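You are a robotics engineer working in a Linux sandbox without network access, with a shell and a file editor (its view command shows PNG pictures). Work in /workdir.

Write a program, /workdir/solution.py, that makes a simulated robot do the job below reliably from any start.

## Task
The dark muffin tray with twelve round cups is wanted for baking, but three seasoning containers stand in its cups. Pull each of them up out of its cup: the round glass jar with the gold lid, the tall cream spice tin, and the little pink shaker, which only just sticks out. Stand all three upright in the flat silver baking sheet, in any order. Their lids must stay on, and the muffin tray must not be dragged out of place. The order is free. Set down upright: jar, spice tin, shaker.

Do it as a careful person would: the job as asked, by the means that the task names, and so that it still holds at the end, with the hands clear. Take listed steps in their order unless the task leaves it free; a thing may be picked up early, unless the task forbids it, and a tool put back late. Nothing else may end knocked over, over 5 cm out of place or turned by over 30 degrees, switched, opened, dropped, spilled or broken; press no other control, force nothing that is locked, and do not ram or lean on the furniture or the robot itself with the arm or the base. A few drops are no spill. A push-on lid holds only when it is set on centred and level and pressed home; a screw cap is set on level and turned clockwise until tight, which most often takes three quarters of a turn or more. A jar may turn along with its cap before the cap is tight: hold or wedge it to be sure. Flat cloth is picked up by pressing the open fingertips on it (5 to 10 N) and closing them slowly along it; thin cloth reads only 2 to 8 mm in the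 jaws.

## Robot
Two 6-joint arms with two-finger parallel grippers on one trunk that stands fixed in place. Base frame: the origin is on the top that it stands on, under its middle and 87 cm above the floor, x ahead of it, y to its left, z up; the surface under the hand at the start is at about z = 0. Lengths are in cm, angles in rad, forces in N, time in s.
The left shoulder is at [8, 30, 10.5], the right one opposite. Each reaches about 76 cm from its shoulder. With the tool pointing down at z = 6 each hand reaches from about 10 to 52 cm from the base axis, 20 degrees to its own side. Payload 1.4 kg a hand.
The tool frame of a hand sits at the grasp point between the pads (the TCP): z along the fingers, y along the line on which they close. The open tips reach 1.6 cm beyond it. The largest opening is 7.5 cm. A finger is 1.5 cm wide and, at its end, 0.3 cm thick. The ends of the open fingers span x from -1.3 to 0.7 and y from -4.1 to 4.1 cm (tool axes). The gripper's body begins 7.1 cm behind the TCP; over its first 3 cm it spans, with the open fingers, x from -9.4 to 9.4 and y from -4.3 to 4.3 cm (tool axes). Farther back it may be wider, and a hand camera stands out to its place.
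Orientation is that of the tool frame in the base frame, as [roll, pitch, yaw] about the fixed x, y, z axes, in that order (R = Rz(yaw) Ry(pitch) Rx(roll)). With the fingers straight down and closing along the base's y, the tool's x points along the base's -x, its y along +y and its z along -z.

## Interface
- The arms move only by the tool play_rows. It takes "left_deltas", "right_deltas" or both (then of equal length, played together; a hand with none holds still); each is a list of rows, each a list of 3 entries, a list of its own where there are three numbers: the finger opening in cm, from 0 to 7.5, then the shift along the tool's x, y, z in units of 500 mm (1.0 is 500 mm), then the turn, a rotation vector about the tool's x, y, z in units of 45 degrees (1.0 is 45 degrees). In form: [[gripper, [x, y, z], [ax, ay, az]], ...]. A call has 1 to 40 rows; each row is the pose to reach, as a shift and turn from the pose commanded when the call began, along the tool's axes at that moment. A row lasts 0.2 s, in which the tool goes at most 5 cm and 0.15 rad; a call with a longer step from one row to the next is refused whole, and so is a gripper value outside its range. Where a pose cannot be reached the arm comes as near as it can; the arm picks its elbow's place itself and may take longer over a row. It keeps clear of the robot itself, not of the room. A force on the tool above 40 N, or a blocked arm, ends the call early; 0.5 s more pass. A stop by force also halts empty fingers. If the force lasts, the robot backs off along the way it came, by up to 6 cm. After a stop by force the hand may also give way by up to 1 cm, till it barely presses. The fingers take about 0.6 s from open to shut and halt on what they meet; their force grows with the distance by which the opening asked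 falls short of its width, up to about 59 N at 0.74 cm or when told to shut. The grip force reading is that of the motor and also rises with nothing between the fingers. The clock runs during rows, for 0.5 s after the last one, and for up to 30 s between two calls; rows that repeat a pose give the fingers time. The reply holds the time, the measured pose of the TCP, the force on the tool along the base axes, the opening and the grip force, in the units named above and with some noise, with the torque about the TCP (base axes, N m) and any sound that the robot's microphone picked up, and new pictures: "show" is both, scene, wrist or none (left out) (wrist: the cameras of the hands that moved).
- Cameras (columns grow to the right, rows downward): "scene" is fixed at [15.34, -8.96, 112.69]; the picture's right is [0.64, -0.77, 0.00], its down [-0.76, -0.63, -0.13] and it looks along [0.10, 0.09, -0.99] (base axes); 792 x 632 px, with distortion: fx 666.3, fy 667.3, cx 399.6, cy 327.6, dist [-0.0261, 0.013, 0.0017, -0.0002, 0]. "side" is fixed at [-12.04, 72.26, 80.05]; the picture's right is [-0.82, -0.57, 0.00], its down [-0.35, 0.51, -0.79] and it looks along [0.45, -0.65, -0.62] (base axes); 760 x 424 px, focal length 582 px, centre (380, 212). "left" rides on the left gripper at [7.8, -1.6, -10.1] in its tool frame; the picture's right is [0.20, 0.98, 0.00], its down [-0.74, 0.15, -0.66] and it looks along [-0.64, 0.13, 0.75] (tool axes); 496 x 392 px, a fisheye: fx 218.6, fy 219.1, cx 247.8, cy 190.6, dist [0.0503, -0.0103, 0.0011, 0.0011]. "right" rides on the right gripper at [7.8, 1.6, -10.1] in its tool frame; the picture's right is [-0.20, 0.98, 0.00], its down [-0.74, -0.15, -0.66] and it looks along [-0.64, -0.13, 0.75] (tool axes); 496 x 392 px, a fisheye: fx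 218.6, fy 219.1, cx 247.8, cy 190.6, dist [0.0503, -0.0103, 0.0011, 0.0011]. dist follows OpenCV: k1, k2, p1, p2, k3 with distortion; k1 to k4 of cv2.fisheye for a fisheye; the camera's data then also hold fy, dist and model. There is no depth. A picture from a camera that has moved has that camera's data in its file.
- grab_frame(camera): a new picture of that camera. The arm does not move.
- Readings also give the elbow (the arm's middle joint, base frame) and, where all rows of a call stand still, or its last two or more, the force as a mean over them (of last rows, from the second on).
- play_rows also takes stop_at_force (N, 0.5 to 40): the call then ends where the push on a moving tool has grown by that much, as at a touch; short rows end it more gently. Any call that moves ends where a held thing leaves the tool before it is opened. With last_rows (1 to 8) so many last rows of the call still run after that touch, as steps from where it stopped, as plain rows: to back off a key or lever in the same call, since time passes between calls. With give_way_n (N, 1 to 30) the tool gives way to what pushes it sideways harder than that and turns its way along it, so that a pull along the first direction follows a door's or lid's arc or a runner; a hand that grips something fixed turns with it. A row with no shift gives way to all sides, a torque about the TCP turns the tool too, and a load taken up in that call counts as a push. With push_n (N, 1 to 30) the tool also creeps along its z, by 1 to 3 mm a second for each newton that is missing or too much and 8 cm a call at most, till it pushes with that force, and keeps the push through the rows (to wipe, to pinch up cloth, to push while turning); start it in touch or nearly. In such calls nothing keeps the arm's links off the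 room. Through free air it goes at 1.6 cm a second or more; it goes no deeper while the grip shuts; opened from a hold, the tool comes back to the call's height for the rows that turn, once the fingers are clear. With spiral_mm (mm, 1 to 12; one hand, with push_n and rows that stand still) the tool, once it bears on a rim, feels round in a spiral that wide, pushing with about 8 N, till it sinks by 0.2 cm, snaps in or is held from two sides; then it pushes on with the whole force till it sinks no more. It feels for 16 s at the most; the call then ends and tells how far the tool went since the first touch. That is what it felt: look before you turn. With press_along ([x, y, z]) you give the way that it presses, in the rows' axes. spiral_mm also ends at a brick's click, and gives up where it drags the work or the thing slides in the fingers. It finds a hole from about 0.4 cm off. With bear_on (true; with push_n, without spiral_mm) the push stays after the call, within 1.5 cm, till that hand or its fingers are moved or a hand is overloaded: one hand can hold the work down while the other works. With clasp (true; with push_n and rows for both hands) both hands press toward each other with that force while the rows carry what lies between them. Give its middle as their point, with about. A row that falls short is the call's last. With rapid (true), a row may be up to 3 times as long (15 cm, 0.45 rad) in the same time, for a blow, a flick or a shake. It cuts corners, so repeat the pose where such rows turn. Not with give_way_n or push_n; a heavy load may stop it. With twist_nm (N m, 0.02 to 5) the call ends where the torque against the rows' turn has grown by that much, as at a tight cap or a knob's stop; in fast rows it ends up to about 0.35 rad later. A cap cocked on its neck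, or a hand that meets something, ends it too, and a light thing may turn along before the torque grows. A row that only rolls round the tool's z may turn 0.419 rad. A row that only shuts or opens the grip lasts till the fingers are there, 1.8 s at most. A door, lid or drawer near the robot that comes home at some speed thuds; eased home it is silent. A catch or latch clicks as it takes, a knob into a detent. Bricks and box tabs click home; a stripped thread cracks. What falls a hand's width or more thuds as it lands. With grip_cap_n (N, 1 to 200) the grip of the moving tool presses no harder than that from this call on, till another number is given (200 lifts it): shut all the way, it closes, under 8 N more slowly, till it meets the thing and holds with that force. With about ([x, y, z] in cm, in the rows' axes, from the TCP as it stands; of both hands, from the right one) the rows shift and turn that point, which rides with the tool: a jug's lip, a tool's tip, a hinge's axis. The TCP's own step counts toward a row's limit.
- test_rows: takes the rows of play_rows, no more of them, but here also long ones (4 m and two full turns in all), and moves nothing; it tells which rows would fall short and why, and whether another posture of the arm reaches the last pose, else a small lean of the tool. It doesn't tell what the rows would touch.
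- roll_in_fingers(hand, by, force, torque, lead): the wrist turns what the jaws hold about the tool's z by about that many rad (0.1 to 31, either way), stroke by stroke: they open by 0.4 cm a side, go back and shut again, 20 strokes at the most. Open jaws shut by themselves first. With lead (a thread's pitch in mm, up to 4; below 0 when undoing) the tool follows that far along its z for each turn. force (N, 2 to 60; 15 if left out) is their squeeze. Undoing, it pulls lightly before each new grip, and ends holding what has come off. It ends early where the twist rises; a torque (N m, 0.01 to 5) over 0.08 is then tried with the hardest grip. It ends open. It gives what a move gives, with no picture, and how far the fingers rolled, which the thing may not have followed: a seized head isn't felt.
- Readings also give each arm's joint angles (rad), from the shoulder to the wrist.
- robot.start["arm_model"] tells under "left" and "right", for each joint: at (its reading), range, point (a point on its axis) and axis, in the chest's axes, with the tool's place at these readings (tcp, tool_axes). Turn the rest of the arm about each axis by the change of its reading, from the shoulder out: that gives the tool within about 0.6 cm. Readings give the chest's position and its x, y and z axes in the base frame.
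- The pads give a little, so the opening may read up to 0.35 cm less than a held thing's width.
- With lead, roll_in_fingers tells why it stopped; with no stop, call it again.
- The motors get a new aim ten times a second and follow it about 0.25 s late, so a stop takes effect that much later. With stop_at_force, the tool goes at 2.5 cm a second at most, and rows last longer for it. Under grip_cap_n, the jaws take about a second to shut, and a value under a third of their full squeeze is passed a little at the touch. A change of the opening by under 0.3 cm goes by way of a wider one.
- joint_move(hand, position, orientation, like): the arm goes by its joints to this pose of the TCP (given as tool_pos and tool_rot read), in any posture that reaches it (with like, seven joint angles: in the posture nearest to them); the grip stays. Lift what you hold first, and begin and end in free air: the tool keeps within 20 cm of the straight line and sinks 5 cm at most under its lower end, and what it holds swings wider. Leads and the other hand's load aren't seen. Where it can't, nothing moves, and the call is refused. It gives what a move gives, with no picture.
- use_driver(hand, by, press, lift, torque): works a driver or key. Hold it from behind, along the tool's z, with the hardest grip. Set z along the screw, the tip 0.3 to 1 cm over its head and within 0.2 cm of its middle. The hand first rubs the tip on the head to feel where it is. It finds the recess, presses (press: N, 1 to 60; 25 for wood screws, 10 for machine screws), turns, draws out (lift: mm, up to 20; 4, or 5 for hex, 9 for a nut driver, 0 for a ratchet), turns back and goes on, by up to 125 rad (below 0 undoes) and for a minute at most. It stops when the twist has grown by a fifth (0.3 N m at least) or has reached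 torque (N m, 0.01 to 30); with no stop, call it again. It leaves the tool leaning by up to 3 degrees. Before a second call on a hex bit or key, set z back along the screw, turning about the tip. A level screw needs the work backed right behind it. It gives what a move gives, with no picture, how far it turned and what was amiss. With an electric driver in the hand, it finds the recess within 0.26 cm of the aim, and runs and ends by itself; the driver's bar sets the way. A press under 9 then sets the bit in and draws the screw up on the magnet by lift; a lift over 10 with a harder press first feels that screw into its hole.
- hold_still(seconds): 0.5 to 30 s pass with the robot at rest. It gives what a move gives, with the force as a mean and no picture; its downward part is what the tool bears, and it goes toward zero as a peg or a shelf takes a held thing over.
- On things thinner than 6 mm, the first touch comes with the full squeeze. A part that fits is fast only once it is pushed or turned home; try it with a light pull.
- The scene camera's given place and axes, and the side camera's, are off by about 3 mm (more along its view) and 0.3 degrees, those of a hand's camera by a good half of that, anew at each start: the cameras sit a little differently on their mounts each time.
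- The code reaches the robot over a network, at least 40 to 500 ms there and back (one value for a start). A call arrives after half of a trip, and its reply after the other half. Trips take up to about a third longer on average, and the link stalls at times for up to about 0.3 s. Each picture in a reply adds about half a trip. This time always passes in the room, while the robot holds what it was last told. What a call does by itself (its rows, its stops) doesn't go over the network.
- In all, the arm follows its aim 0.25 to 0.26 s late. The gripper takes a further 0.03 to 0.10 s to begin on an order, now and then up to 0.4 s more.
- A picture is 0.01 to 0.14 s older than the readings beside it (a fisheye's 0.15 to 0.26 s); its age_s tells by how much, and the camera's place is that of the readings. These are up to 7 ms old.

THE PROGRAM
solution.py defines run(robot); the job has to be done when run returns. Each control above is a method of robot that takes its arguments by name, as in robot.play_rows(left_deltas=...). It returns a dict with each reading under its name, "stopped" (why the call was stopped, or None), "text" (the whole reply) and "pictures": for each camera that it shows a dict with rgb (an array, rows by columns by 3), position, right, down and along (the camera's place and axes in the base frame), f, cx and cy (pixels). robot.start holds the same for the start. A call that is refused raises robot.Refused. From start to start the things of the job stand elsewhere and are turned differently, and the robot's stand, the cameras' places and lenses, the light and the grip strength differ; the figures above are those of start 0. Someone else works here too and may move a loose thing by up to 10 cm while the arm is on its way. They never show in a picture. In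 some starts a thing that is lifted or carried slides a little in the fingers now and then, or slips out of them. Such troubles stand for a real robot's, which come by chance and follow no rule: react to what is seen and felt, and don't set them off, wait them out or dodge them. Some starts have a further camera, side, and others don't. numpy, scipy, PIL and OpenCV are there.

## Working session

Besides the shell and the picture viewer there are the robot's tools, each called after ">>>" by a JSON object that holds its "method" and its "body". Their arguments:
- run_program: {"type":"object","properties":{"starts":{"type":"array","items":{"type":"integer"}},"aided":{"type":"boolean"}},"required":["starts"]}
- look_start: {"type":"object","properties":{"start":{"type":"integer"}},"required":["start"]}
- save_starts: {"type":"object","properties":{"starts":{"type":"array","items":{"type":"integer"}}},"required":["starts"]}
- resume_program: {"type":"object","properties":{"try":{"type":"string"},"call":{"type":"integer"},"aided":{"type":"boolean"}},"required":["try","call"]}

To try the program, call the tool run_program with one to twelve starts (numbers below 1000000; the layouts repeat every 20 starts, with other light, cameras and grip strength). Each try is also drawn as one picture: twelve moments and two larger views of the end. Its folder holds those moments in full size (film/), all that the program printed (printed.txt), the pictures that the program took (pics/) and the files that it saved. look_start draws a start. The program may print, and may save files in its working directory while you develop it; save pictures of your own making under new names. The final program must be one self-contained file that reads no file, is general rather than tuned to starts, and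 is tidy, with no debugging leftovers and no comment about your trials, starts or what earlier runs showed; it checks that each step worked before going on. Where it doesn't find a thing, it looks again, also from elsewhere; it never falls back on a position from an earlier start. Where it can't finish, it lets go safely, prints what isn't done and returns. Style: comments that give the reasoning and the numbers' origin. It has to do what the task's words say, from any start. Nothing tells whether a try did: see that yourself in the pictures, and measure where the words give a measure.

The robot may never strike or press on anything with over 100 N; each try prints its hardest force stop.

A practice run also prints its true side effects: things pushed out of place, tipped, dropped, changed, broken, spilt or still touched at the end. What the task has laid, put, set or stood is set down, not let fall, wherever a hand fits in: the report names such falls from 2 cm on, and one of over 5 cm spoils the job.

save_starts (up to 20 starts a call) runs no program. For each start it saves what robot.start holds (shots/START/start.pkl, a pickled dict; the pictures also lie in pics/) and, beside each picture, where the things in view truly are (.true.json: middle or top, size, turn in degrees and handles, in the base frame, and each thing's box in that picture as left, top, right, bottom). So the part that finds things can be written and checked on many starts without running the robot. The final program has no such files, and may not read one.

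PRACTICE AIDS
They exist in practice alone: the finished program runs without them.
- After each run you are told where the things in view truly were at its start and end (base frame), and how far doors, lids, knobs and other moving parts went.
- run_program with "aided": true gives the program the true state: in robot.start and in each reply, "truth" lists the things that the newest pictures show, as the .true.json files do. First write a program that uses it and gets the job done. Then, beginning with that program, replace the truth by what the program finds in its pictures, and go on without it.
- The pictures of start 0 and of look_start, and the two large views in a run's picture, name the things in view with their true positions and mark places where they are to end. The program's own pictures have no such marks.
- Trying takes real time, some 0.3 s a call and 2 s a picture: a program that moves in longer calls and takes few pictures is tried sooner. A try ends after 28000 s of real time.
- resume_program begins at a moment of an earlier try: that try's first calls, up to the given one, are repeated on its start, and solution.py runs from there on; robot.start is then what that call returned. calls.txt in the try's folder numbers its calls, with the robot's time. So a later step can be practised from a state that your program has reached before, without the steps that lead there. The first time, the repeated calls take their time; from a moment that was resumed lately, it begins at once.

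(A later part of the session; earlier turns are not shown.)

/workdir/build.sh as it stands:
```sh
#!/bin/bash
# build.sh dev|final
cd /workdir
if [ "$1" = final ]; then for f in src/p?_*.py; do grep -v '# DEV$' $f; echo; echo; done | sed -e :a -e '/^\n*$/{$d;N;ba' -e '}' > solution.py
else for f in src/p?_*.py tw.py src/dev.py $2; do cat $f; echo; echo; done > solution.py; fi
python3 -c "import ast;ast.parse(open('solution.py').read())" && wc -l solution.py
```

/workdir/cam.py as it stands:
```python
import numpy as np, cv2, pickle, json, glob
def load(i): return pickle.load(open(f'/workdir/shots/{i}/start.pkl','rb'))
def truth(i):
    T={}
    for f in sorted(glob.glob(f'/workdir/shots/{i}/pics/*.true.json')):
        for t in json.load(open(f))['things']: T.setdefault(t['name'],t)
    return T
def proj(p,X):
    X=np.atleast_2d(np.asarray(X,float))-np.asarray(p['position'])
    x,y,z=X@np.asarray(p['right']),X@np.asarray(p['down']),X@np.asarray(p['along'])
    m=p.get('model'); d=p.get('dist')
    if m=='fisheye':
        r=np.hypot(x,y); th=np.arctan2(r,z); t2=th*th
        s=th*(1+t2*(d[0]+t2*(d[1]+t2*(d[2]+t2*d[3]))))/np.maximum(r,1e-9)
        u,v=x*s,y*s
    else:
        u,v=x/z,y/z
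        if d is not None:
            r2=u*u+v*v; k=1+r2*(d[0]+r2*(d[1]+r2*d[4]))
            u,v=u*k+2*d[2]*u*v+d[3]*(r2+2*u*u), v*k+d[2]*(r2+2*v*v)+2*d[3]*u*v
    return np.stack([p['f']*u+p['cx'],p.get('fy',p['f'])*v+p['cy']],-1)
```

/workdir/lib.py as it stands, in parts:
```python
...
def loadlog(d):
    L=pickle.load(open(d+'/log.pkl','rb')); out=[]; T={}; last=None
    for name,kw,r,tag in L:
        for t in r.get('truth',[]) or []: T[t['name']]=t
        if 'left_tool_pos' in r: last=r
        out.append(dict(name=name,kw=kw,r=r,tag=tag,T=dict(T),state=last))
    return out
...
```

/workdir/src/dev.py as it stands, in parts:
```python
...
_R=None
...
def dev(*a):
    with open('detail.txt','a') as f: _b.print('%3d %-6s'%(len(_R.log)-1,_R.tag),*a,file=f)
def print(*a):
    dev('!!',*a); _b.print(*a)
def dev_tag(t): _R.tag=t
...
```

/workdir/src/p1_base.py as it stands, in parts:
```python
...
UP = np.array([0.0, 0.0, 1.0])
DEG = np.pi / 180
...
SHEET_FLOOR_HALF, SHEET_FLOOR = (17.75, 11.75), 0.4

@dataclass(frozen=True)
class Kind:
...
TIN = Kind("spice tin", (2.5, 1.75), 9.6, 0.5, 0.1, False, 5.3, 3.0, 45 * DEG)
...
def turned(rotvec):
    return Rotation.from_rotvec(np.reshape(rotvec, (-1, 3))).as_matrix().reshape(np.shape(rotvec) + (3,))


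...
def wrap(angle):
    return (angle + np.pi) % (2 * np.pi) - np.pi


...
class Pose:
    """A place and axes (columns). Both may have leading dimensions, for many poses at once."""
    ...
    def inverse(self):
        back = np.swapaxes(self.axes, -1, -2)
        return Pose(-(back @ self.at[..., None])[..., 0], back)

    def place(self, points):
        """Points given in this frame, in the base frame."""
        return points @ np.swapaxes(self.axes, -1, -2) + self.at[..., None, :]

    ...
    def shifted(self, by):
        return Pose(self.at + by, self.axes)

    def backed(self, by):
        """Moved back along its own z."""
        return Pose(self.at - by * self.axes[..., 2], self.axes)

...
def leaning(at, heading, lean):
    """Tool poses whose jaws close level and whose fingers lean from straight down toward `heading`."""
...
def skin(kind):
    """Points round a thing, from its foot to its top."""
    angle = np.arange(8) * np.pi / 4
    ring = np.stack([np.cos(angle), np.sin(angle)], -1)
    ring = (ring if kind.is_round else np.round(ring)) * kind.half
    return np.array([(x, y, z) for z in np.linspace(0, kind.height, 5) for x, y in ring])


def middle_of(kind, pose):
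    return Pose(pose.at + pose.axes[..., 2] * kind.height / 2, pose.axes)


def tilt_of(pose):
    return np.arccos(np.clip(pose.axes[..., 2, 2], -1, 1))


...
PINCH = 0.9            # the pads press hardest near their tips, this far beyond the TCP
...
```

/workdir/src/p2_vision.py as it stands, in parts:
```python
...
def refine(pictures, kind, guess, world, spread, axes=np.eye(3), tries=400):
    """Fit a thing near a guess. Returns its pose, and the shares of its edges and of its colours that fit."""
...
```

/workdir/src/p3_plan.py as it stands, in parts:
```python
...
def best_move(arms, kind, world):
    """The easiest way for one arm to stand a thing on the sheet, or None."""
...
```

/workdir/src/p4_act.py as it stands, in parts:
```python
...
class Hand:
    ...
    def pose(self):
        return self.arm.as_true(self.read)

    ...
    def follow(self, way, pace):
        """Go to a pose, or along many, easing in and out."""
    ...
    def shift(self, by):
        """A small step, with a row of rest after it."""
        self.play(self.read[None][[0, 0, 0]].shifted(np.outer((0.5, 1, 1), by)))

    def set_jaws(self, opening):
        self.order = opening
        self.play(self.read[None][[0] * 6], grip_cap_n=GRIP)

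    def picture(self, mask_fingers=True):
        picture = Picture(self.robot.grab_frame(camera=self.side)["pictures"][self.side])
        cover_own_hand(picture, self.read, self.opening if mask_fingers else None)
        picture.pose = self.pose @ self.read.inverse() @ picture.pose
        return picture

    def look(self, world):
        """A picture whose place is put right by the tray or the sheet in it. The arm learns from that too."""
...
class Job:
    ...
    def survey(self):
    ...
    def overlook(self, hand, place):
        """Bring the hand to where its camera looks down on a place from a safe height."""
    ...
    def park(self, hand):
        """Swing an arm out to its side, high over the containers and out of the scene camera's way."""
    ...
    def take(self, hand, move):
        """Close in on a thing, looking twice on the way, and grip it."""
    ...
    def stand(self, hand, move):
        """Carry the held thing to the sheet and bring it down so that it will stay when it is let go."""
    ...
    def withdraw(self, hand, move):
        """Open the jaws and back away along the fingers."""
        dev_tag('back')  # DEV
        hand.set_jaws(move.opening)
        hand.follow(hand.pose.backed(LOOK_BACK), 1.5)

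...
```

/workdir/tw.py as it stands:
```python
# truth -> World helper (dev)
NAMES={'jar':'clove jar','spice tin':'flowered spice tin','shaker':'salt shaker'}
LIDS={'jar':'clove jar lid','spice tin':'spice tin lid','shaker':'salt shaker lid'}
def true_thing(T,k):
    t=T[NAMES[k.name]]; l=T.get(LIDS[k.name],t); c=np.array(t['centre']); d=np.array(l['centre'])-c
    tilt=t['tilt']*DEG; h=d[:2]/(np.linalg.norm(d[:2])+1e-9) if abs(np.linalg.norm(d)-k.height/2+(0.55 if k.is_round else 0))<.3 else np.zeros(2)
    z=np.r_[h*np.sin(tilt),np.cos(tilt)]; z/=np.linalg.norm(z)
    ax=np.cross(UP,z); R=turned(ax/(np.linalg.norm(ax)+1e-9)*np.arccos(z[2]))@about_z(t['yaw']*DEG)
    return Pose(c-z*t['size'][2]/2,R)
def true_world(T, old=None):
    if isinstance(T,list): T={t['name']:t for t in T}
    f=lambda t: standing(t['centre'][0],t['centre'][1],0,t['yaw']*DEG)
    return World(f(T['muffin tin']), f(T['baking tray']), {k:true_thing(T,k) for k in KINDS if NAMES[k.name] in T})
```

View /workdir/v/a.png

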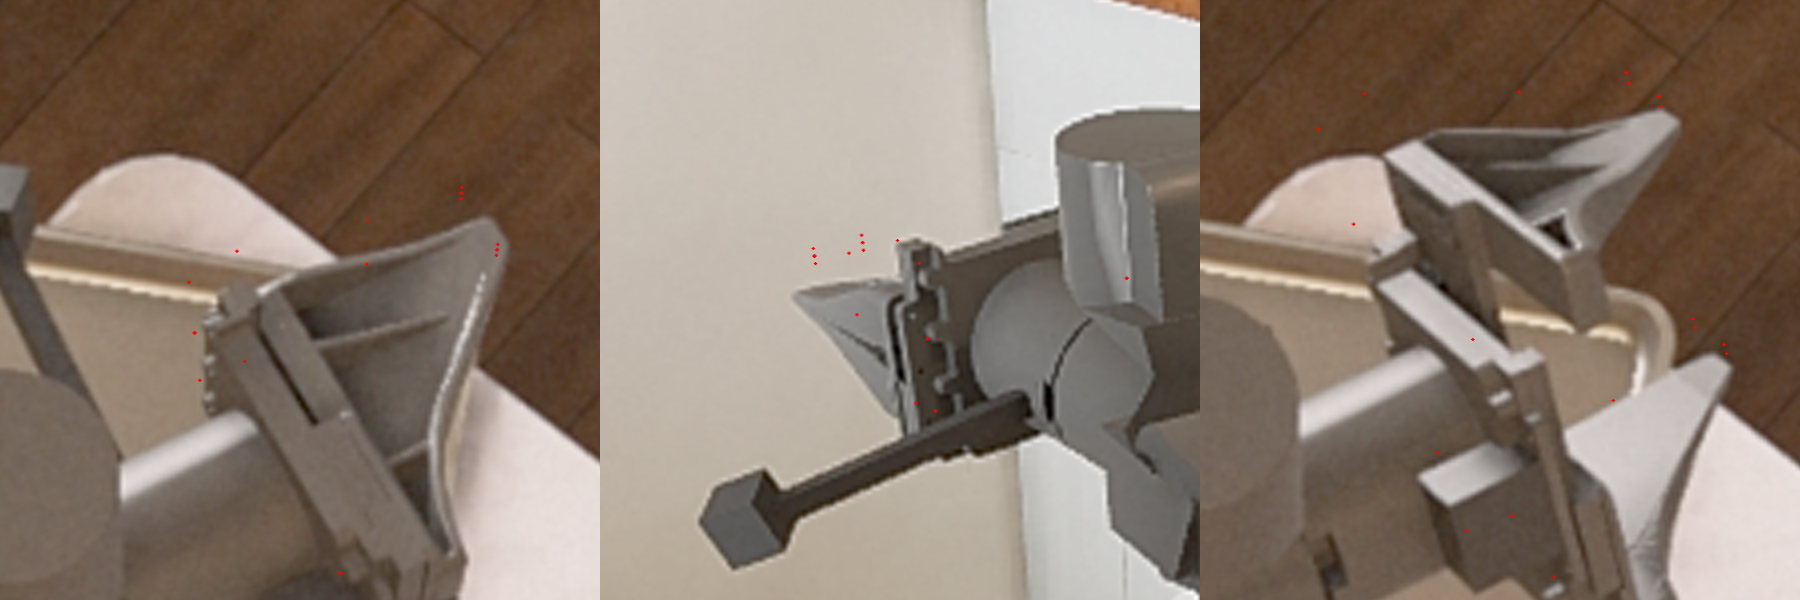

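```bash
cd /workdir
cat > src/x4.py <<'EOF'
def work(self):
    for hand in self.hands.values(): self.park(hand)
    self.survey(); arms=[h.arm for h in self.hands.values()]
    kind=TIN
    object.__setattr__(TIN,'hold',3.0)
    m=best_move(arms,kind,self.world); hand=self.hands[m.arm.side]
    self.overlook(hand,self.world.tray.at); hand.look(self.world); m=best_move([hand.arm],kind,self.world)
    def tp(): return true_thing(_R.truth,kind)
    def lid(): 
        b,l=_R.truth[NAMES[kind.name]],_R.truth[LIDS[kind.name]]
        return np.linalg.norm(np.array(b['centre'])-l['centre']),b['tilt'],l['tilt']
    self.take(hand,m)
    rel=hand.pose.inverse()@tp(); dev('XX lean',np.arccos(-hand.pose.axes[2,2])/DEG,m.width)
    self.stand(hand,m); dev('XX first',np.round(m.grip.at,1),lid()); dev_tag('X')
    hand.set_jaws(5.5); hand.follow(hand.pose.backed(1.),1.)
    # offset between truth and the hand's world, here
    hand.follow(hand.pose.backed(5.),1.5); pic=hand.picture()
    p,sup,_=refine([pic],kind,self.world.things[kind],self.world,(0.5,0.5,0.5,0.03,0.03,0.06)); off=p.at-tp().at; dev('XX off',np.round(off,1),sup)
    heading=np.arctan2(hand.pose.axes[1,2],hand.pose.axes[0,2]); lean=np.arccos(-hand.pose.axes[2,2]); home=tp().at.copy()
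    for i in range(30):
        hold=(3.0,2.4,3.6)[i%3]; t=tp().shifted(off)
        if tilt_of(t)>10*DEG or lid()[0]>5.05: dev('XX broken',lid()); break
        hd=t.yaw+np.pi*np.round(wrap(heading-t.yaw)/np.pi)
        hand.follow(leaning(t.at+UP*hold,hd,lean).backed(PINCH),1.5); hand.set_jaws(0)
        start=hand.pose; rel0=start.inverse()@middle_of(kind,tp().shifted(off))
        def note(s):
            rel=hand.pose.inverse()@middle_of(kind,tp().shifted(off)); d=hand.pose.axes@(rel.at-rel0.at)
            dev('XX',i,'hold',hold,s,'slid %.1f out %.1f'%(-d[2],d[:2]@[np.cos(hd),np.sin(hd)]),'lid %.2f tilt %d/%d'%lid(),'op',hand.opening,'g',hand.reply[hand.side+'_gripper_force'])
        hand.follow(start.shifted(UP*4),1.0); note('lift')
        side=start.axes[:,1]*5
        w=Pose(start.at+UP*4+np.outer([1,0,-1,0],side),np.array([start.axes]*4))
        hand.follow(w,2.5); note('carry')
        if not hand.holds: break
        t=tp().shifted(off)
        if tilt_of(t)>5*DEG:
            hand.robot.grab_frame(camera=hand.side)
            ax=np.cross(t.axes[:,2],UP); R=turned(ax/np.linalg.norm(ax)*tilt_of(t)); c=hand.pose.at
            hand.follow(Pose(c+UP*1,R@hand.pose.axes),1.5); t=tp().shifted(off); note('righted')
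        hand.follow(hand.pose.shifted(home+off-t.at+UP*0.5),1.0)
        for _ in range(6):
            if tp().place(skin(kind))[:,2].min()<SHEET_FLOOR+0.12: break
            hand.shift(-UP*0.25)
        note('down'); hand.set_jaws(5.5)
    self.withdraw(hand,m); self.park(hand)
Job.work=work
EOF
./build.sh dev src/x4.py
```

```text
1546 solution.py
```

>>> {"method": "run_program", "body": {"starts": [2,4,5,19,22,24,25,39], "aided": true}}

```text
start 2: the program crashed; ended at 14 s after 3 calls; force stops 0; side effects: none; picture: runs/009_start2/film.png
truly, at the start (base frame, cm): clove jar middle [44.0, 11.0, 7.9], turned 0.0 degrees; baking sheet top [30.9, -26.0, 0.4], turned -100.0 degrees; flowered spice tin middle [27.5, 19.0, 7.5], turned 0.0 degrees; salt shaker middle [35.8, 3.0, 2.5], turned 0.0 degrees; baking tray middle [30.9, -26.0, 0.9], turned -100.0 degrees; spice tin lid middle [27.5, 19.0, 12.4], turned 0.0 degrees; clove jar lid middle [43.8, 11.0, 12.4], turned 0.0 degrees; muffin tin middle [35.8, 15.0, 1.6], turned 90.0 degrees; salt shaker lid middle [35.8, 3.0, 4.9], turned 0.0 degrees
truly, at the end (base frame, cm): clove jar middle [44.0, 11.0, 7.9], turned 0.0 degrees; baking sheet top [30.9, -26.0, 0.4], turned -100.0 degrees; flowered spice tin middle [27.5, 19.0, 7.5], turned 0.0 degrees; salt shaker middle [35.8, 3.0, 2.5], turned 0.0 degrees; spice tin lid middle [27.5, 19.0, 12.4], turned 0.0 degrees; baking tray middle [30.9, -26.0, 0.9], turned -100.0 degrees
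Traceback (most recent call last):
  File "solution.py", line 1438, in run
    job.work()
    ~~~~~~~~^^
  File "solution.py", line 1505, in work
    m=best_move(arms,kind,self.world); hand=self.hands[m.arm.side]
  File "solution.py", line 1052, in best_move
    pose, others, moves = world.things[kind], world.without(kind), []
                          ~~~~~~~~~~~~^^^^^^
KeyError: Kind(name='spice tin', half=(2.5, 1.75), height=9.6, lid=0.5, brim=0.1, is_round=False, hold=3.0, play=3.0, lean=0.7853981633974483)

Traceback (most recent call last):
  File "solution.py", line 1443, in run
    for kind in job.left_to_do():
                ~~~~~~~~~~~~~~^^
  File "solution.py", line 1408, in left_to_do
    return [kind for kind in KINDS if kind in self.unseen or not is_done(kind, self.world)]
                                                                 ~~~~~~~^^^^^^^^^^^^^^^^^^
  File "solution.py", line 1187, in is_done
    pose = world.things[kind]
           ~~~~~~~~~~~~^^^^^^
KeyError: Kind(name='spice tin', half=(2.5, 1.75), height=9.6, lid=0.5, brim=0.1, is_round=False, hold=3.0, play=3.0, lean=0.7853981633974483)

start 4: the program crashed; ended at 15 s after 3 calls; force stops 0; side effects: none; picture: runs/009_start4/film.png
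truly, at the start (base frame, cm): clove jar middle [25.7, -11.0, 7.9], turned 180.0 degrees; baking sheet top [35.9, 23.4, 0.4], turned -5.0 degrees; flowered spice tin middle [42.2, -19.0, 7.5], turned -180.0 degrees; salt shaker middle [33.9, -3.0, 2.5], turned 180.0 degrees; spice tin lid middle [42.2, -19.0, 12.4], turned -180.0 degrees; baking tray middle [35.9, 23.4, 0.9], turned -5.0 degrees; muffin tin middle [33.9, -15.0, 1.6], turned -90.0 degrees; clove jar lid middle [25.9, -11.0, 12.4], turned 180.0 degrees; salt shaker lid middle [33.9, -3.0, 4.9], turned 180.0 degrees
truly, at the end (base frame, cm): clove jar middle [25.7, -11.0, 7.9], turned 180.0 degrees; baking sheet top [35.9, 23.4, 0.4], turned -5.0 degrees; flowered spice tin middle [42.2, -19.0, 7.5], turned -180.0 degrees; salt shaker middle [33.9, -3.0, 2.5], turned 180.0 degrees
Traceback (most recent call last):
  File "solution.py", line 1438, in run
    job.work()
    ~~~~~~~~^^
  File "solution.py", line 1505, in work
    m=best_move(arms,kind,self.world); hand=self.hands[m.arm.side]
  File "solution.py", line 1052, in best_move
    pose, others, moves = world.things[kind], world.without(kind), []
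                          ~~~~~~~~~~~~^^^^^^
KeyError: Kind(name='spice tin', half=(2.5, 1.75), height=9.6, lid=0.5, brim=0.1, is_round=False, hold=3.0, play=3.0, lean=0.7853981633974483)

Traceback (most recent call last):
  File "solution.py", line 1443, in run
    for kind in job.left_to_do():
                ~~~~~~~~~~~~~~^^
  File "solution.py", line 1408, in left_to_do
    return [kind for kind in KINDS if kind in self.unseen or not is_done(kind, self.world)]
                                                                 ~~~~~~~^^^^^^^^^^^^^^^^^^
  File "solution.py", line 1187, in is_done
    pose = world.things[kind]
           ~~~~~~~~~~~~^^^^^^
KeyError: Kind(name='spice tin', half=(2.5, 1.75), height=9.6, lid=0.5, brim=0.1, is_round=False, hold=3.0, play=3.0, lean=0.7853981633974483)

start 5: the program crashed; ended at 15 s after 3 calls; force stops 0; side effects: none; picture: runs/009_start5/film.png
truly, at the start (base frame, cm): clove jar middle [21.8, -24.4, 7.9], turned 180.0 degrees; baking sheet top [43.4, 13.7, 0.4], turned -13.0 degrees; flowered spice tin middle [38.3, -32.4, 7.5], turned -180.0 degrees; salt shaker middle [30.0, -16.4, 2.5], turned 180.0 degrees; spice tin lid middle [38.3, -32.4, 12.4], turned -180.0 degrees; salt shaker lid middle [30.0, -16.4, 4.9], turned 180.0 degrees; muffin tin middle [30.0, -28.4, 1.6], turned -90.0 degrees; clove jar lid middle [22.0, -24.4, 12.4], turned 180.0 degrees; baking tray middle [43.4, 13.7, 0.9], turned -13.0 degrees
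truly, at the end (base frame, cm): clove jar middle [21.8, -24.4, 7.9], turned 180.0 degrees; baking sheet top [43.4, 13.7, 0.4], turned -13.0 degrees; flowered spice tin middle [38.3, -32.4, 7.5], turned -180.0 degrees; salt shaker middle [30.0, -16.4, 2.5], turned 180.0 degrees; clove jar lid middle [22.0, -24.4, 12.4], turned 180.0 degrees; spice tin lid middle [38.3, -32.4, 12.4], turned -180.0 degrees; muffin tin middle [30.0, -28.4, 1.6], turned -90.0 degrees
Traceback (most recent call last):
  File "solution.py", line 1438, in run
    job.work()
    ~~~~~~~~^^
  File "solution.py", line 1505, in work
    m=best_move(arms,kind,self.world); hand=self.hands[m.arm.side]
  File "solution.py", line 1052, in best_move
    pose, others, moves = world.things[kind], world.without(kind), []
                          ~~~~~~~~~~~~^^^^^^
KeyError: Kind(name='spice tin', half=(2.5, 1.75), height=9.6, lid=0.5, brim=0.1, is_round=False, hold=3.0, play=3.0, lean=0.7853981633974483)

Traceback (most recent call last):
  File "solution.py", line 1443, in run
    for kind in job.left_to_do():
                ~~~~~~~~~~~~~~^^
  File "solution.py", line 1408, in left_to_do
    return [kind for kind in KINDS if kind in self.unseen or not is_done(kind, self.world)]
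                                                                 ~~~~~~~^^^^^^^^^^^^^^^^^^
  File "solution.py", line 1187, in is_done
    pose = world.things[kind]
           ~~~~~~~~~~~~^^^^^^
KeyError: Kind(name='spice tin', half=(2.5, 1.75), height=9.6, lid=0.5, brim=0.1, is_round=False, hold=3.0, play=3.0, lean=0.7853981633974483)

start 19: the program crashed; ended at 14 s after 3 calls; force stops 0; side effects: none; picture: runs/009_start19/film.png
truly, at the start (base frame, cm): clove jar middle [21.8, -19.1, 7.9], turned 180.0 degrees; baking sheet top [40.5, 15.3, 0.4], turned 164.0 degrees; flowered spice tin middle [38.3, -27.1, 7.5], turned -180.0 degrees; salt shaker middle [30.0, -11.1, 2.5], turned 180.0 degrees; spice tin lid middle [38.3, -27.1, 12.4], turned -180.0 degrees; muffin tin middle [30.0, -23.1, 1.6], turned -90.0 degrees; clove jar lid middle [22.0, -19.1, 12.4], turned 180.0 degrees; baking tray middle [40.5, 15.3, 0.9], turned 164.0 degrees; salt shaker lid middle [30.0, -11.1, 4.9], turned 180.0 degrees
truly, at the end (base frame, cm): clove jar middle [21.8, -19.1, 7.9], turned 180.0 degrees; baking sheet top [40.5, 15.3, 0.4], turned 164.0 degrees; flowered spice tin middle [38.3, -27.1, 7.5], turned -180.0 degrees; salt shaker middle [30.0, -11.1, 2.5], turned 180.0 degrees; clove jar lid middle [22.0, -19.1, 12.4], turned 180.0 degrees; spice tin lid middle [38.3, -27.1, 12.4], turned -180.0 degrees; muffin tin middle [30.0, -23.1, 1.6], turned -90.0 degrees
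Traceback (most recent call last):
  File "solution.py", line 1438, in run
    job.work()
    ~~~~~~~~^^
  File "solution.py", line 1505, in work
    m=best_move(arms,kind,self.world); hand=self.hands[m.arm.side]
  File "solution.py", line 1052, in best_move
    pose, others, moves = world.things[kind], world.without(kind), []
                          ~~~~~~~~~~~~^^^^^^
KeyError: Kind(name='spice tin', half=(2.5, 1.75), height=9.6, lid=0.5, brim=0.1, is_round=False, hold=3.0, play=3.0, lean=0.7853981633974483)

Traceback (most recent call last):
  File "solution.py", line 1443, in run
    for kind in job.left_to_do():
                ~~~~~~~~~~~~~~^^
  File "solution.py", line 1408, in left_to_do
    return [kind for kind in KINDS if kind in self.unseen or not is_done(kind, self.world)]
                                                                 ~~~~~~~^^^^^^^^^^^^^^^^^^
  File "solution.py", line 1187, in is_done
    pose = world.things[kind]
           ~~~~~~~~~~~~^^^^^^
KeyError: Kind(name='spice tin', half=(2.5, 1.75), height=9.6, lid=0.5, brim=0.1, is_round=False, hold=3.0, play=3.0, lean=0.7853981633974483)

start 22: the program crashed; ended at 14 s after 3 calls; force stops 0; side effects: none; picture: runs/009_start22/film.png
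truly, at the start (base frame, cm): clove jar middle [44.0, 11.0, 7.9], turned 0.0 degrees; baking sheet top [30.9, -26.0, 0.4], turned -100.0 degrees; flowered spice tin middle [27.5, 19.0, 7.5], turned 0.0 degrees; salt shaker middle [35.8, 3.0, 2.5], turned 0.0 degrees; baking tray middle [30.9, -26.0, 0.9], turned -100.0 degrees; spice tin lid middle [27.5, 19.0, 12.4], turned 0.0 degrees; clove jar lid middle [43.8, 11.0, 12.4], turned 0.0 degrees; muffin tin middle [35.8, 15.0, 1.6], turned 90.0 degrees; salt shaker lid middle [35.8, 3.0, 4.9], turned 0.0 degrees
truly, at the end (base frame, cm): clove jar middle [44.0, 11.0, 7.9], turned 0.0 degrees; baking sheet top [30.9, -26.0, 0.4], turned -100.0 degrees; flowered spice tin middle [27.5, 19.0, 7.5], turned 0.0 degrees; salt shaker middle [35.8, 3.0, 2.5], turned 0.0 degrees; spice tin lid middle [27.5, 19.0, 12.4], turned 0.0 degrees; baking tray middle [30.9, -26.0, 0.9], turned -100.0 degrees
Traceback (most recent call last):
  File "solution.py", line 1438, in run
    job.work()
    ~~~~~~~~^^
  File "solution.py", line 1505, in work
    m=best_move(arms,kind,self.world); hand=self.hands[m.arm.side]
  File "solution.py", line 1052, in best_move
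    pose, others, moves = world.things[kind], world.without(kind), []
                          ~~~~~~~~~~~~^^^^^^
KeyError: Kind(name='spice tin', half=(2.5, 1.75), height=9.6, lid=0.5, brim=0.1, is_round=False, hold=3.0, play=3.0, lean=0.7853981633974483)

Traceback (most recent call last):
  File "solution.py", line 1443, in run
    for kind in job.left_to_do():
                ~~~~~~~~~~~~~~^^
  File "solution.py", line 1408, in left_to_do
    return [kind for kind in KINDS if kind in self.unseen or not is_done(kind, self.world)]
                                                                 ~~~~~~~^^^^^^^^^^^^^^^^^^
  File "solution.py", line 1187, in is_done
    pose = world.things[kind]
           ~~~~~~~~~~~~^^^^^^
KeyError: Kind(name='spice tin', half=(2.5, 1.75), height=9.6, lid=0.5, brim=0.1, is_round=False, hold=3.0, play=3.0, lean=0.7853981633974483)

start 24: the program ran to its end; ended at 637 s after 286 calls; force stops 0; side effects: none; picture: runs/009_start24/film.png
truly, at the start (base frame, cm): clove jar middle [25.7, -11.0, 7.9], turned 180.0 degrees; baking sheet top [35.9, 23.4, 0.4], turned -5.0 degrees; flowered spice tin middle [42.2, -19.0, 7.5], turned -180.0 degrees; salt shaker middle [33.9, -3.0, 2.5], turned 180.0 degrees; spice tin lid middle [42.2, -19.0, 12.4], turned -180.0 degrees; baking tray middle [35.9, 23.4, 0.9], turned -5.0 degrees; muffin tin middle [33.9, -15.0, 1.6], turned -90.0 degrees; clove jar lid middle [25.9, -11.0, 12.4], turned 180.0 degrees; salt shaker lid middle [33.9, -3.0, 4.9], turned 180.0 degrees
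truly, at the end (base frame, cm): clove jar middle [25.7, -11.0, 7.9], turned 180.0 degrees; baking sheet top [35.9, 23.4, 0.4], turned -5.0 degrees; flowered spice tin middle [25.4, 19.1, 5.0], turned -115.0 degrees; salt shaker middle [33.9, -3.0, 2.5], turned 180.0 degrees
Not done: the jar does not stand on the baking sheet.
Not done: the shaker does not stand on the baking sheet.

start 25: the program ran to its end; ended at 178 s after 93 calls; force stops 0; side effects: flower tin is still touched; picture: runs/009_start25/film.png
truly, at the start (base frame, cm): clove jar middle [21.8, -24.4, 7.9], turned 180.0 degrees; baking sheet top [43.4, 13.7, 0.4], turned -13.0 degrees; flowered spice tin middle [38.3, -32.4, 7.5], turned -180.0 degrees; salt shaker middle [30.0, -16.4, 2.5], turned 180.0 degrees; spice tin lid middle [38.3, -32.4, 12.4], turned -180.0 degrees; salt shaker lid middle [30.0, -16.4, 4.9], turned 180.0 degrees; muffin tin middle [30.0, -28.4, 1.6], turned -90.0 degrees; clove jar lid middle [22.0, -24.4, 12.4], turned 180.0 degrees; baking tray middle [43.4, 13.7, 0.9], turned -13.0 degrees
truly, at the end (base frame, cm): clove jar middle [21.8, -24.4, 7.9], turned 180.0 degrees; baking sheet top [43.4, 13.7, 0.4], turned -13.0 degrees; flowered spice tin middle [37.9, 12.3, 8.4], turned -158.0 degrees; salt shaker middle [30.0, -16.4, 2.5], turned 180.0 degrees; spice tin lid middle [37.9, 12.3, 13.3], turned -158.0 degrees; baking tray middle [43.4, 13.7, 0.9], turned -13.0 degrees; salt shaker lid middle [30.0, -16.4, 4.9], turned 180.0 degrees; clove jar lid middle [22.0, -24.3, 12.4], turned 180.0 degrees; muffin tin middle [30.0, -28.4, 1.6], turned -90.0 degrees
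Giving up: the right hand fell short of its goal.
Not done: the jar does not stand on the baking sheet.
Not done: the shaker does not stand on the baking sheet.

start 39: the program crashed; ended at 14 s after 3 calls; force stops 0; side effects: none; picture: runs/009_start39/film.png
truly, at the start (base frame, cm): clove jar middle [21.8, -19.1, 7.9], turned 180.0 degrees; baking sheet top [40.5, 15.3, 0.4], turned 164.0 degrees; flowered spice tin middle [38.3, -27.1, 7.5], turned -180.0 degrees; salt shaker middle [30.0, -11.1, 2.5], turned 180.0 degrees; spice tin lid middle [38.3, -27.1, 12.4], turned -180.0 degrees; muffin tin middle [30.0, -23.1, 1.6], turned -90.0 degrees; clove jar lid middle [22.0, -19.1, 12.4], turned 180.0 degrees; baking tray middle [40.5, 15.3, 0.9], turned 164.0 degrees; salt shaker lid middle [30.0, -11.1, 4.9], turned 180.0 degrees
truly, at the end (base frame, cm): clove jar middle [21.8, -19.1, 7.9], turned 180.0 degrees; baking sheet top [40.5, 15.3, 0.4], turned 164.0 degrees; flowered spice tin middle [38.3, -27.1, 7.5], turned -180.0 degrees; salt shaker middle [30.0, -11.1, 2.5], turned 180.0 degrees; clove jar lid middle [22.0, -19.1, 12.4], turned 180.0 degrees; spice tin lid middle [38.3, -27.1, 12.4], turned -180.0 degrees; muffin tin middle [30.0, -23.1, 1.6], turned -90.0 degrees
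Traceback (most recent call last):
  File "solution.py", line 1438, in run
    job.work()
    ~~~~~~~~^^
  File "solution.py", line 1505, in work
    m=best_move(arms,kind,self.world); hand=self.hands[m.arm.side]
  File "solution.py", line 1052, in best_move
    pose, others, moves = world.things[kind], world.without(kind), []
                          ~~~~~~~~~~~~^^^^^^
KeyError: Kind(name='spice tin', half=(2.5, 1.75), height=9.6, lid=0.5, brim=0.1, is_round=False, hold=3.0, play=3.0, lean=0.7853981633974483)

Traceback (most recent call last):
  File "solution.py", line 1443, in run
    for kind in job.left_to_do():
                ~~~~~~~~~~~~~~^^
  File "solution.py", line 1408, in left_to_do
    return [kind for kind in KINDS if kind in self.unseen or not is_done(kind, self.world)]
                                                                 ~~~~~~~^^^^^^^^^^^^^^^^^^
  File "solution.py", line 1187, in is_done
    pose = world.things[kind]
           ~~~~~~~~~~~~^^^^^^
KeyError: Kind(name='spice tin', half=(2.5, 1.75), height=9.6, lid=0.5, brim=0.1, is_round=False, hold=3.0, play=3.0, lean=0.7853981633974483)
```

```bash
cd /workdir && sed -i 's/@dataclass(frozen=True)/@dataclass(frozen=True, eq=False)/' src/p1_base.py && grep -E 'XX|!!' runs/009_start24/detail.txt | grep -v ' down ' | cut -c1-130 | head -30; grep -E 'XX|!!' runs/009_start25/detail.txt | cut -c1-130; tail -5 runs/009_start25/detail.txt | cut -c1-150
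```

```text
 13 grip   XX lean 23.61000012179403 3.5
 29 X      XX off [0.1 1.1 0.5] 0.7716535433070866
 32 X      XX 0 hold 3.0 lift slid 0.0 out 0.1 lid 4.80 tilt 0/0 op 3.41 g 51.9
 33 X      XX 0 hold 3.0 carry slid 0.1 out 0.1 lid 4.80 tilt 1/1 op 3.41 g 52.1
 41 X      XX 1 hold 2.4 lift slid 0.1 out 0.0 lid 4.90 tilt 1/1 op 3.41 g 51.6
 42 X      XX 1 hold 2.4 carry slid 0.2 out 0.1 lid 4.90 tilt 2/2 op 3.41 g 51.6
 50 X      XX 2 hold 3.6 lift slid -0.0 out 0.1 lid 4.80 tilt 1/1 op 3.41 g 52.1
 51 X      XX 2 hold 3.6 carry slid 0.1 out -0.0 lid 4.80 tilt 0/0 op 3.41 g 52.5
 59 X      XX 3 hold 3.0 lift slid 0.0 out 0.1 lid 4.90 tilt 0/0 op 3.41 g 51.6
 60 X      XX 3 hold 3.0 carry slid 0.5 out 0.0 lid 4.80 tilt 1/1 op 3.41 g 51.7
 68 X      XX 4 hold 2.4 lift slid 0.0 out 0.1 lid 4.80 tilt 1/1 op 3.42 g 51.3
 69 X      XX 4 hold 2.4 carry slid 0.2 out -0.0 lid 4.90 tilt 1/1 op 3.42 g 52.3
 77 X      XX 5 hold 3.6 lift slid -0.1 out 0.1 lid 4.80 tilt 0/0 op 3.41 g 52.0
 78 X      XX 5 hold 3.6 carry slid 0.1 out 0.1 lid 4.90 tilt 1/1 op 3.41 g 51.5
 85 X      XX 6 hold 3.0 lift slid 1.3 out 0.1 lid 4.81 tilt 2/2 op 3.41 g 52.1
 86 X      XX 6 hold 3.0 carry slid 1.3 out 0.1 lid 4.80 tilt 1/1 op 3.41 g 51.9
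 93 X      XX 7 hold 2.4 lift slid 0.0 out 0.1 lid 4.90 tilt 1/1 op 3.42 g 52.4
 94 X      XX 7 hold 2.4 carry slid 0.7 out 0.1 lid 4.80 tilt 1/1 op 3.41 g 51.5
101 X      XX 8 hold 3.6 lift slid 0.0 out 0.1 lid 4.80 tilt 0/0 op 3.41 g 51.5
102 X      XX 8 hold 3.6 carry slid 1.4 out 0.1 lid 4.81 tilt 3/3 op 3.41 g 51.9
109 X      XX 9 hold 3.0 lift slid 0.0 out 0.1 lid 4.80 tilt 0/0 op 3.41 g 51.3
110 X      XX 9 hold 3.0 carry slid 0.1 out 0.1 lid 4.80 tilt 1/1 op 3.41 g 51.4
118 X      XX 10 hold 2.4 lift slid 0.1 out 0.1 lid 4.80 tilt 1/1 op 3.43 g 51.7
119 X      XX 10 hold 2.4 carry slid 0.8 out -0.1 lid 4.80 tilt 3/3 op 3.41 g 50.7
127 X      XX 11 hold 3.6 lift slid 0.1 out 0.1 lid 4.80 tilt 0/0 op 3.41 g 51.6
128 X      XX 11 hold 3.6 carry slid 0.1 out -0.0 lid 4.81 tilt 1/1 op 3.41 g 51.6
135 X      XX 12 hold 3.0 lift slid -0.1 out 0.1 lid 4.80 tilt 0/0 op 3.41 g 51.3
136 X      XX 12 hold 3.0 carry slid 0.0 out -0.0 lid 4.80 tilt 1/1 op 3.41 g 51.9
145 X      XX 13 hold 2.4 lift slid 0.2 out -0.0 lid 4.80 tilt 1/1 op 3.42 g 51.7
146 X      XX 13 hold 2.4 carry slid 0.2 out 0.0 lid 4.80 tilt 1/1 op 3.42 g 52.2
 13 grip   XX lean 24.95515831893886 3.5
 23 down   XX first [-0.6 -0.   4.4] (np.float64(4.8020828814171885), 1, 1)
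 27 X      XX off [0.  0.4 0.6] 0.7983870967741935
 30 X      XX 0 hold 3.0 lift slid -0.0 out 0.0 lid 4.80 tilt 2/2 op 3.44 g 49.8
 31 X      XX 0 hold 3.0 carry slid 0.1 out -0.0 lid 4.80 tilt 2/2 op 3.44 g 49.9
 34 X      XX 0 hold 3.0 down slid 0.2 out 0.0 lid 4.90 tilt 2/2 op 3.44 g 49.3
 38 X      XX 1 hold 2.4 lift slid 0.3 out 0.0 lid 4.90 tilt 2/2 op 3.44 g 49.1
 39 X      XX 1 hold 2.4 carry slid 0.3 out 0.0 lid 4.90 tilt 2/2 op 3.44 g 49.0
 42 X      XX 1 hold 2.4 down slid 0.3 out -0.0 lid 4.90 tilt 2/2 op 3.44 g 49.1
 46 X      XX 2 hold 3.6 lift slid 0.1 out 0.1 lid 4.90 tilt 0/0 op 3.42 g 49.6
 47 X      XX 2 hold 3.6 carry slid 0.1 out 0.0 lid 4.80 tilt 0/0 op 3.42 g 49.8
 49 X      XX 2 hold 3.6 down slid 0.1 out -0.1 lid 4.80 tilt 1/1 op 3.42 g 49.2
 53 X      XX 3 hold 3.0 lift slid 0.1 out -0.1 lid 4.80 tilt 1/1 op 3.49 g 49.6
 54 X      XX 3 hold 3.0 carry slid 0.1 out -0.0 lid 4.80 tilt 1/1 op 3.48 g 49.9
 58 X      XX 3 hold 3.0 down slid 0.1 out -0.1 lid 4.80 tilt 1/1 op 3.47 g 49.6
 62 X      XX 4 hold 2.4 lift slid 0.3 out -0.1 lid 4.91 tilt 3/3 op 3.52 g 49.5
 63 X      XX 4 hold 2.4 carry slid 0.2 out -0.0 lid 4.80 tilt 1/1 op 3.52 g 50.0
 65 X      XX 4 hold 2.4 down slid 0.3 out -0.1 lid 4.80 tilt 1/1 op 3.52 g 49.5
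 69 X      XX 5 hold 3.6 lift slid 0.0 out 0.0 lid 4.80 tilt 1/1 op 3.5 g 49.9
 70 X      XX 5 hold 3.6 carry slid 0.0 out 0.1 lid 4.80 tilt 0/0 op 3.49 g 49.1
 73 X      XX 5 hold 3.6 down slid 0.0 out -0.1 lid 4.80 tilt 1/1 op 3.49 g 48.2
 77 X      XX 6 hold 3.0 lift slid 0.1 out -0.1 lid 4.80 tilt 2/2 op 3.54 g 49.8
 78 X      XX 6 hold 3.0 carry slid 0.2 out -0.1 lid 4.90 tilt 1/1 op 3.54 g 49.7
 81 X      XX 6 hold 3.0 down slid 0.1 out -0.1 lid 4.80 tilt 1/1 op 3.54 g 49.8
 85 X      XX 7 hold 2.4 lift slid 0.2 out -0.1 lid 4.91 tilt 3/3 op 3.5 g 49.7
 86 X      XX 7 hold 2.4 carry slid 0.2 out -0.1 lid 4.80 tilt 1/1 op 3.5 g 49.8
 88 X      XX 7 hold 2.4 down slid 0.3 out -0.3 lid 4.90 tilt 1/1 op 3.5 g 50.2
 92 X      XX 8 hold 3.6 lift slid 0.1 out 0.0 lid 4.80 tilt 0/0 op 3.44 g 49.2
 93 X      !! Giving up: the right hand fell short of its goal.
 93 X      !! Not done: the jar does not stand on the baking sheet.
 93 X      !! Not done: the shaker does not stand on the baking sheet.
 92 X      XX 8 hold 3.6 lift slid 0.1 out 0.0 lid 4.80 tilt 0/0 op 3.44 g 49.2
 93 X      r t178 [37.9 12.3  9.2] err [-1.48  3.04 -0.5 ] 1.1 F [1.1, 1.8, -2.7] op 3.44 g 50.0  
 93 X      !! Giving up: the right hand fell short of its goal.
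 93 X      !! Not done: the jar does not stand on the baking sheet.
 93 X      !! Not done: the shaker does not stand on the baking sheet.
```

```bash
cd /workdir && grep -E 'XX|!!' runs/009_start24/detail.txt | grep -v ' down ' | awk '$9>0.45' | cut -c1-130 | grep carry; python3 - <<'EOF'
from lib import *
L=loadlog('runs/009_start25'); e=L[93]; print(len(e['kw']['right_deltas'])); print(e['r']['text'][:900]); print(L[92]['r']['clock'])
EOF
sed -i 's/side=start.axes\[:,1\]\*5/side=UP*1.5/; s/range(30)/range(24)/; s/hold=(3.0,2.4,3.6)\[i%3\]/hold=(3.0,3.6)[i%2]/' src/x4.py; sed -i 's/np.outer(\[1,0,-1,0\],side)/np.outer([1,0,1,0],side)+np.outer([1,2,1,0],-np.r_[np.cos(hd),np.sin(hd),0]*2)/' src/x4.py; ./build.sh dev src/x4.py
```

```text
 60 X      XX 3 hold 3.0 carry slid 0.5 out 0.0 lid 4.80 tilt 1/1 op 3.41 g 51.7
 86 X      XX 6 hold 3.0 carry slid 1.3 out 0.1 lid 4.80 tilt 1/1 op 3.41 g 51.9
 94 X      XX 7 hold 2.4 carry slid 0.7 out 0.1 lid 4.80 tilt 1/1 op 3.41 g 51.5
102 X      XX 8 hold 3.6 carry slid 1.4 out 0.1 lid 4.81 tilt 3/3 op 3.41 g 51.9
119 X      XX 10 hold 2.4 carry slid 0.8 out -0.1 lid 4.80 tilt 3/3 op 3.41 g 50.7
182 X      XX 17 hold 3.6 carry slid 1.5 out -0.2 lid 4.74 tilt 8/8 op 3.41 g 52.4
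208 X      XX 20 hold 3.6 carry slid 0.8 out 0.0 lid 4.80 tilt 3/3 op 3.41 g 51.8
215 X      XX 21 hold 3.0 carry slid 0.7 out 0.0 lid 4.80 tilt 2/2 op 3.41 g 51.3
233 X      XX 23 hold 3.6 carry slid 1.0 out 0.1 lid 4.80 tilt 1/1 op 3.41 g 51.6
249 X      XX 25 hold 2.4 carry slid 0.7 out 0.0 lid 4.80 tilt 1/1 op 3.41 g 51.3
272 X      XX 28 hold 2.4 carry slid 0.5 out -0.0 lid 4.80 tilt 2/2 op 3.41 g 51.8
279 X      XX 29 hold 3.6 carry slid 0.7 out 0.1 lid 4.71 tilt 3/3 op 3.41 g 51.1
13
clock: 177.9
left_tool_pos: [10.91, 57.57, 24.06]
left_tool_rot: [3.134, 0.7, -1.749]
left_contact_force: [0.8, 0.8, 0.6]
left_ft_torque: [0.0, 0.02, 0.0]
left_opening: 7.5
left_gripper_force: 0.1
left_joint angles: [-1.391, -0.358, 0.0, 1.759, 1.04, 1.58, 0.002]
left_elbow: [4.71, 22.92, 35.2]
right_tool_pos: [38.42, 13.89, 9.37]
right_tool_rot: [-3.142, 0.483, -2.781]
right_contact_force: [1.1, 1.8, -2.7]
right_ft_torque: [-0.02, 0.03, 0.05]
right_opening: 3.44
right_gripper_force: 50.0
right_joint angles: [0.976, 1.112, 0.0, 0.258, 1.367, 1.841, 0.557]
right_elbow: [20.4, -8.69, 22.19]
right hand out of reach, approached as far as the arm can: row 4 (row 4: the arm can't take that pose from this posture; short by 1.4 cm and 0.0 rad)
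right joints allow a turn about the tool's z of: [1.396, 0.0]
chest position: [0.01, 0.0, 10.49]
chest axes: [[1.0, 0.0, 0.0], [0.0, 1.0, 0.0], [0.0, 0.0,
176.5
1546 solution.py
```

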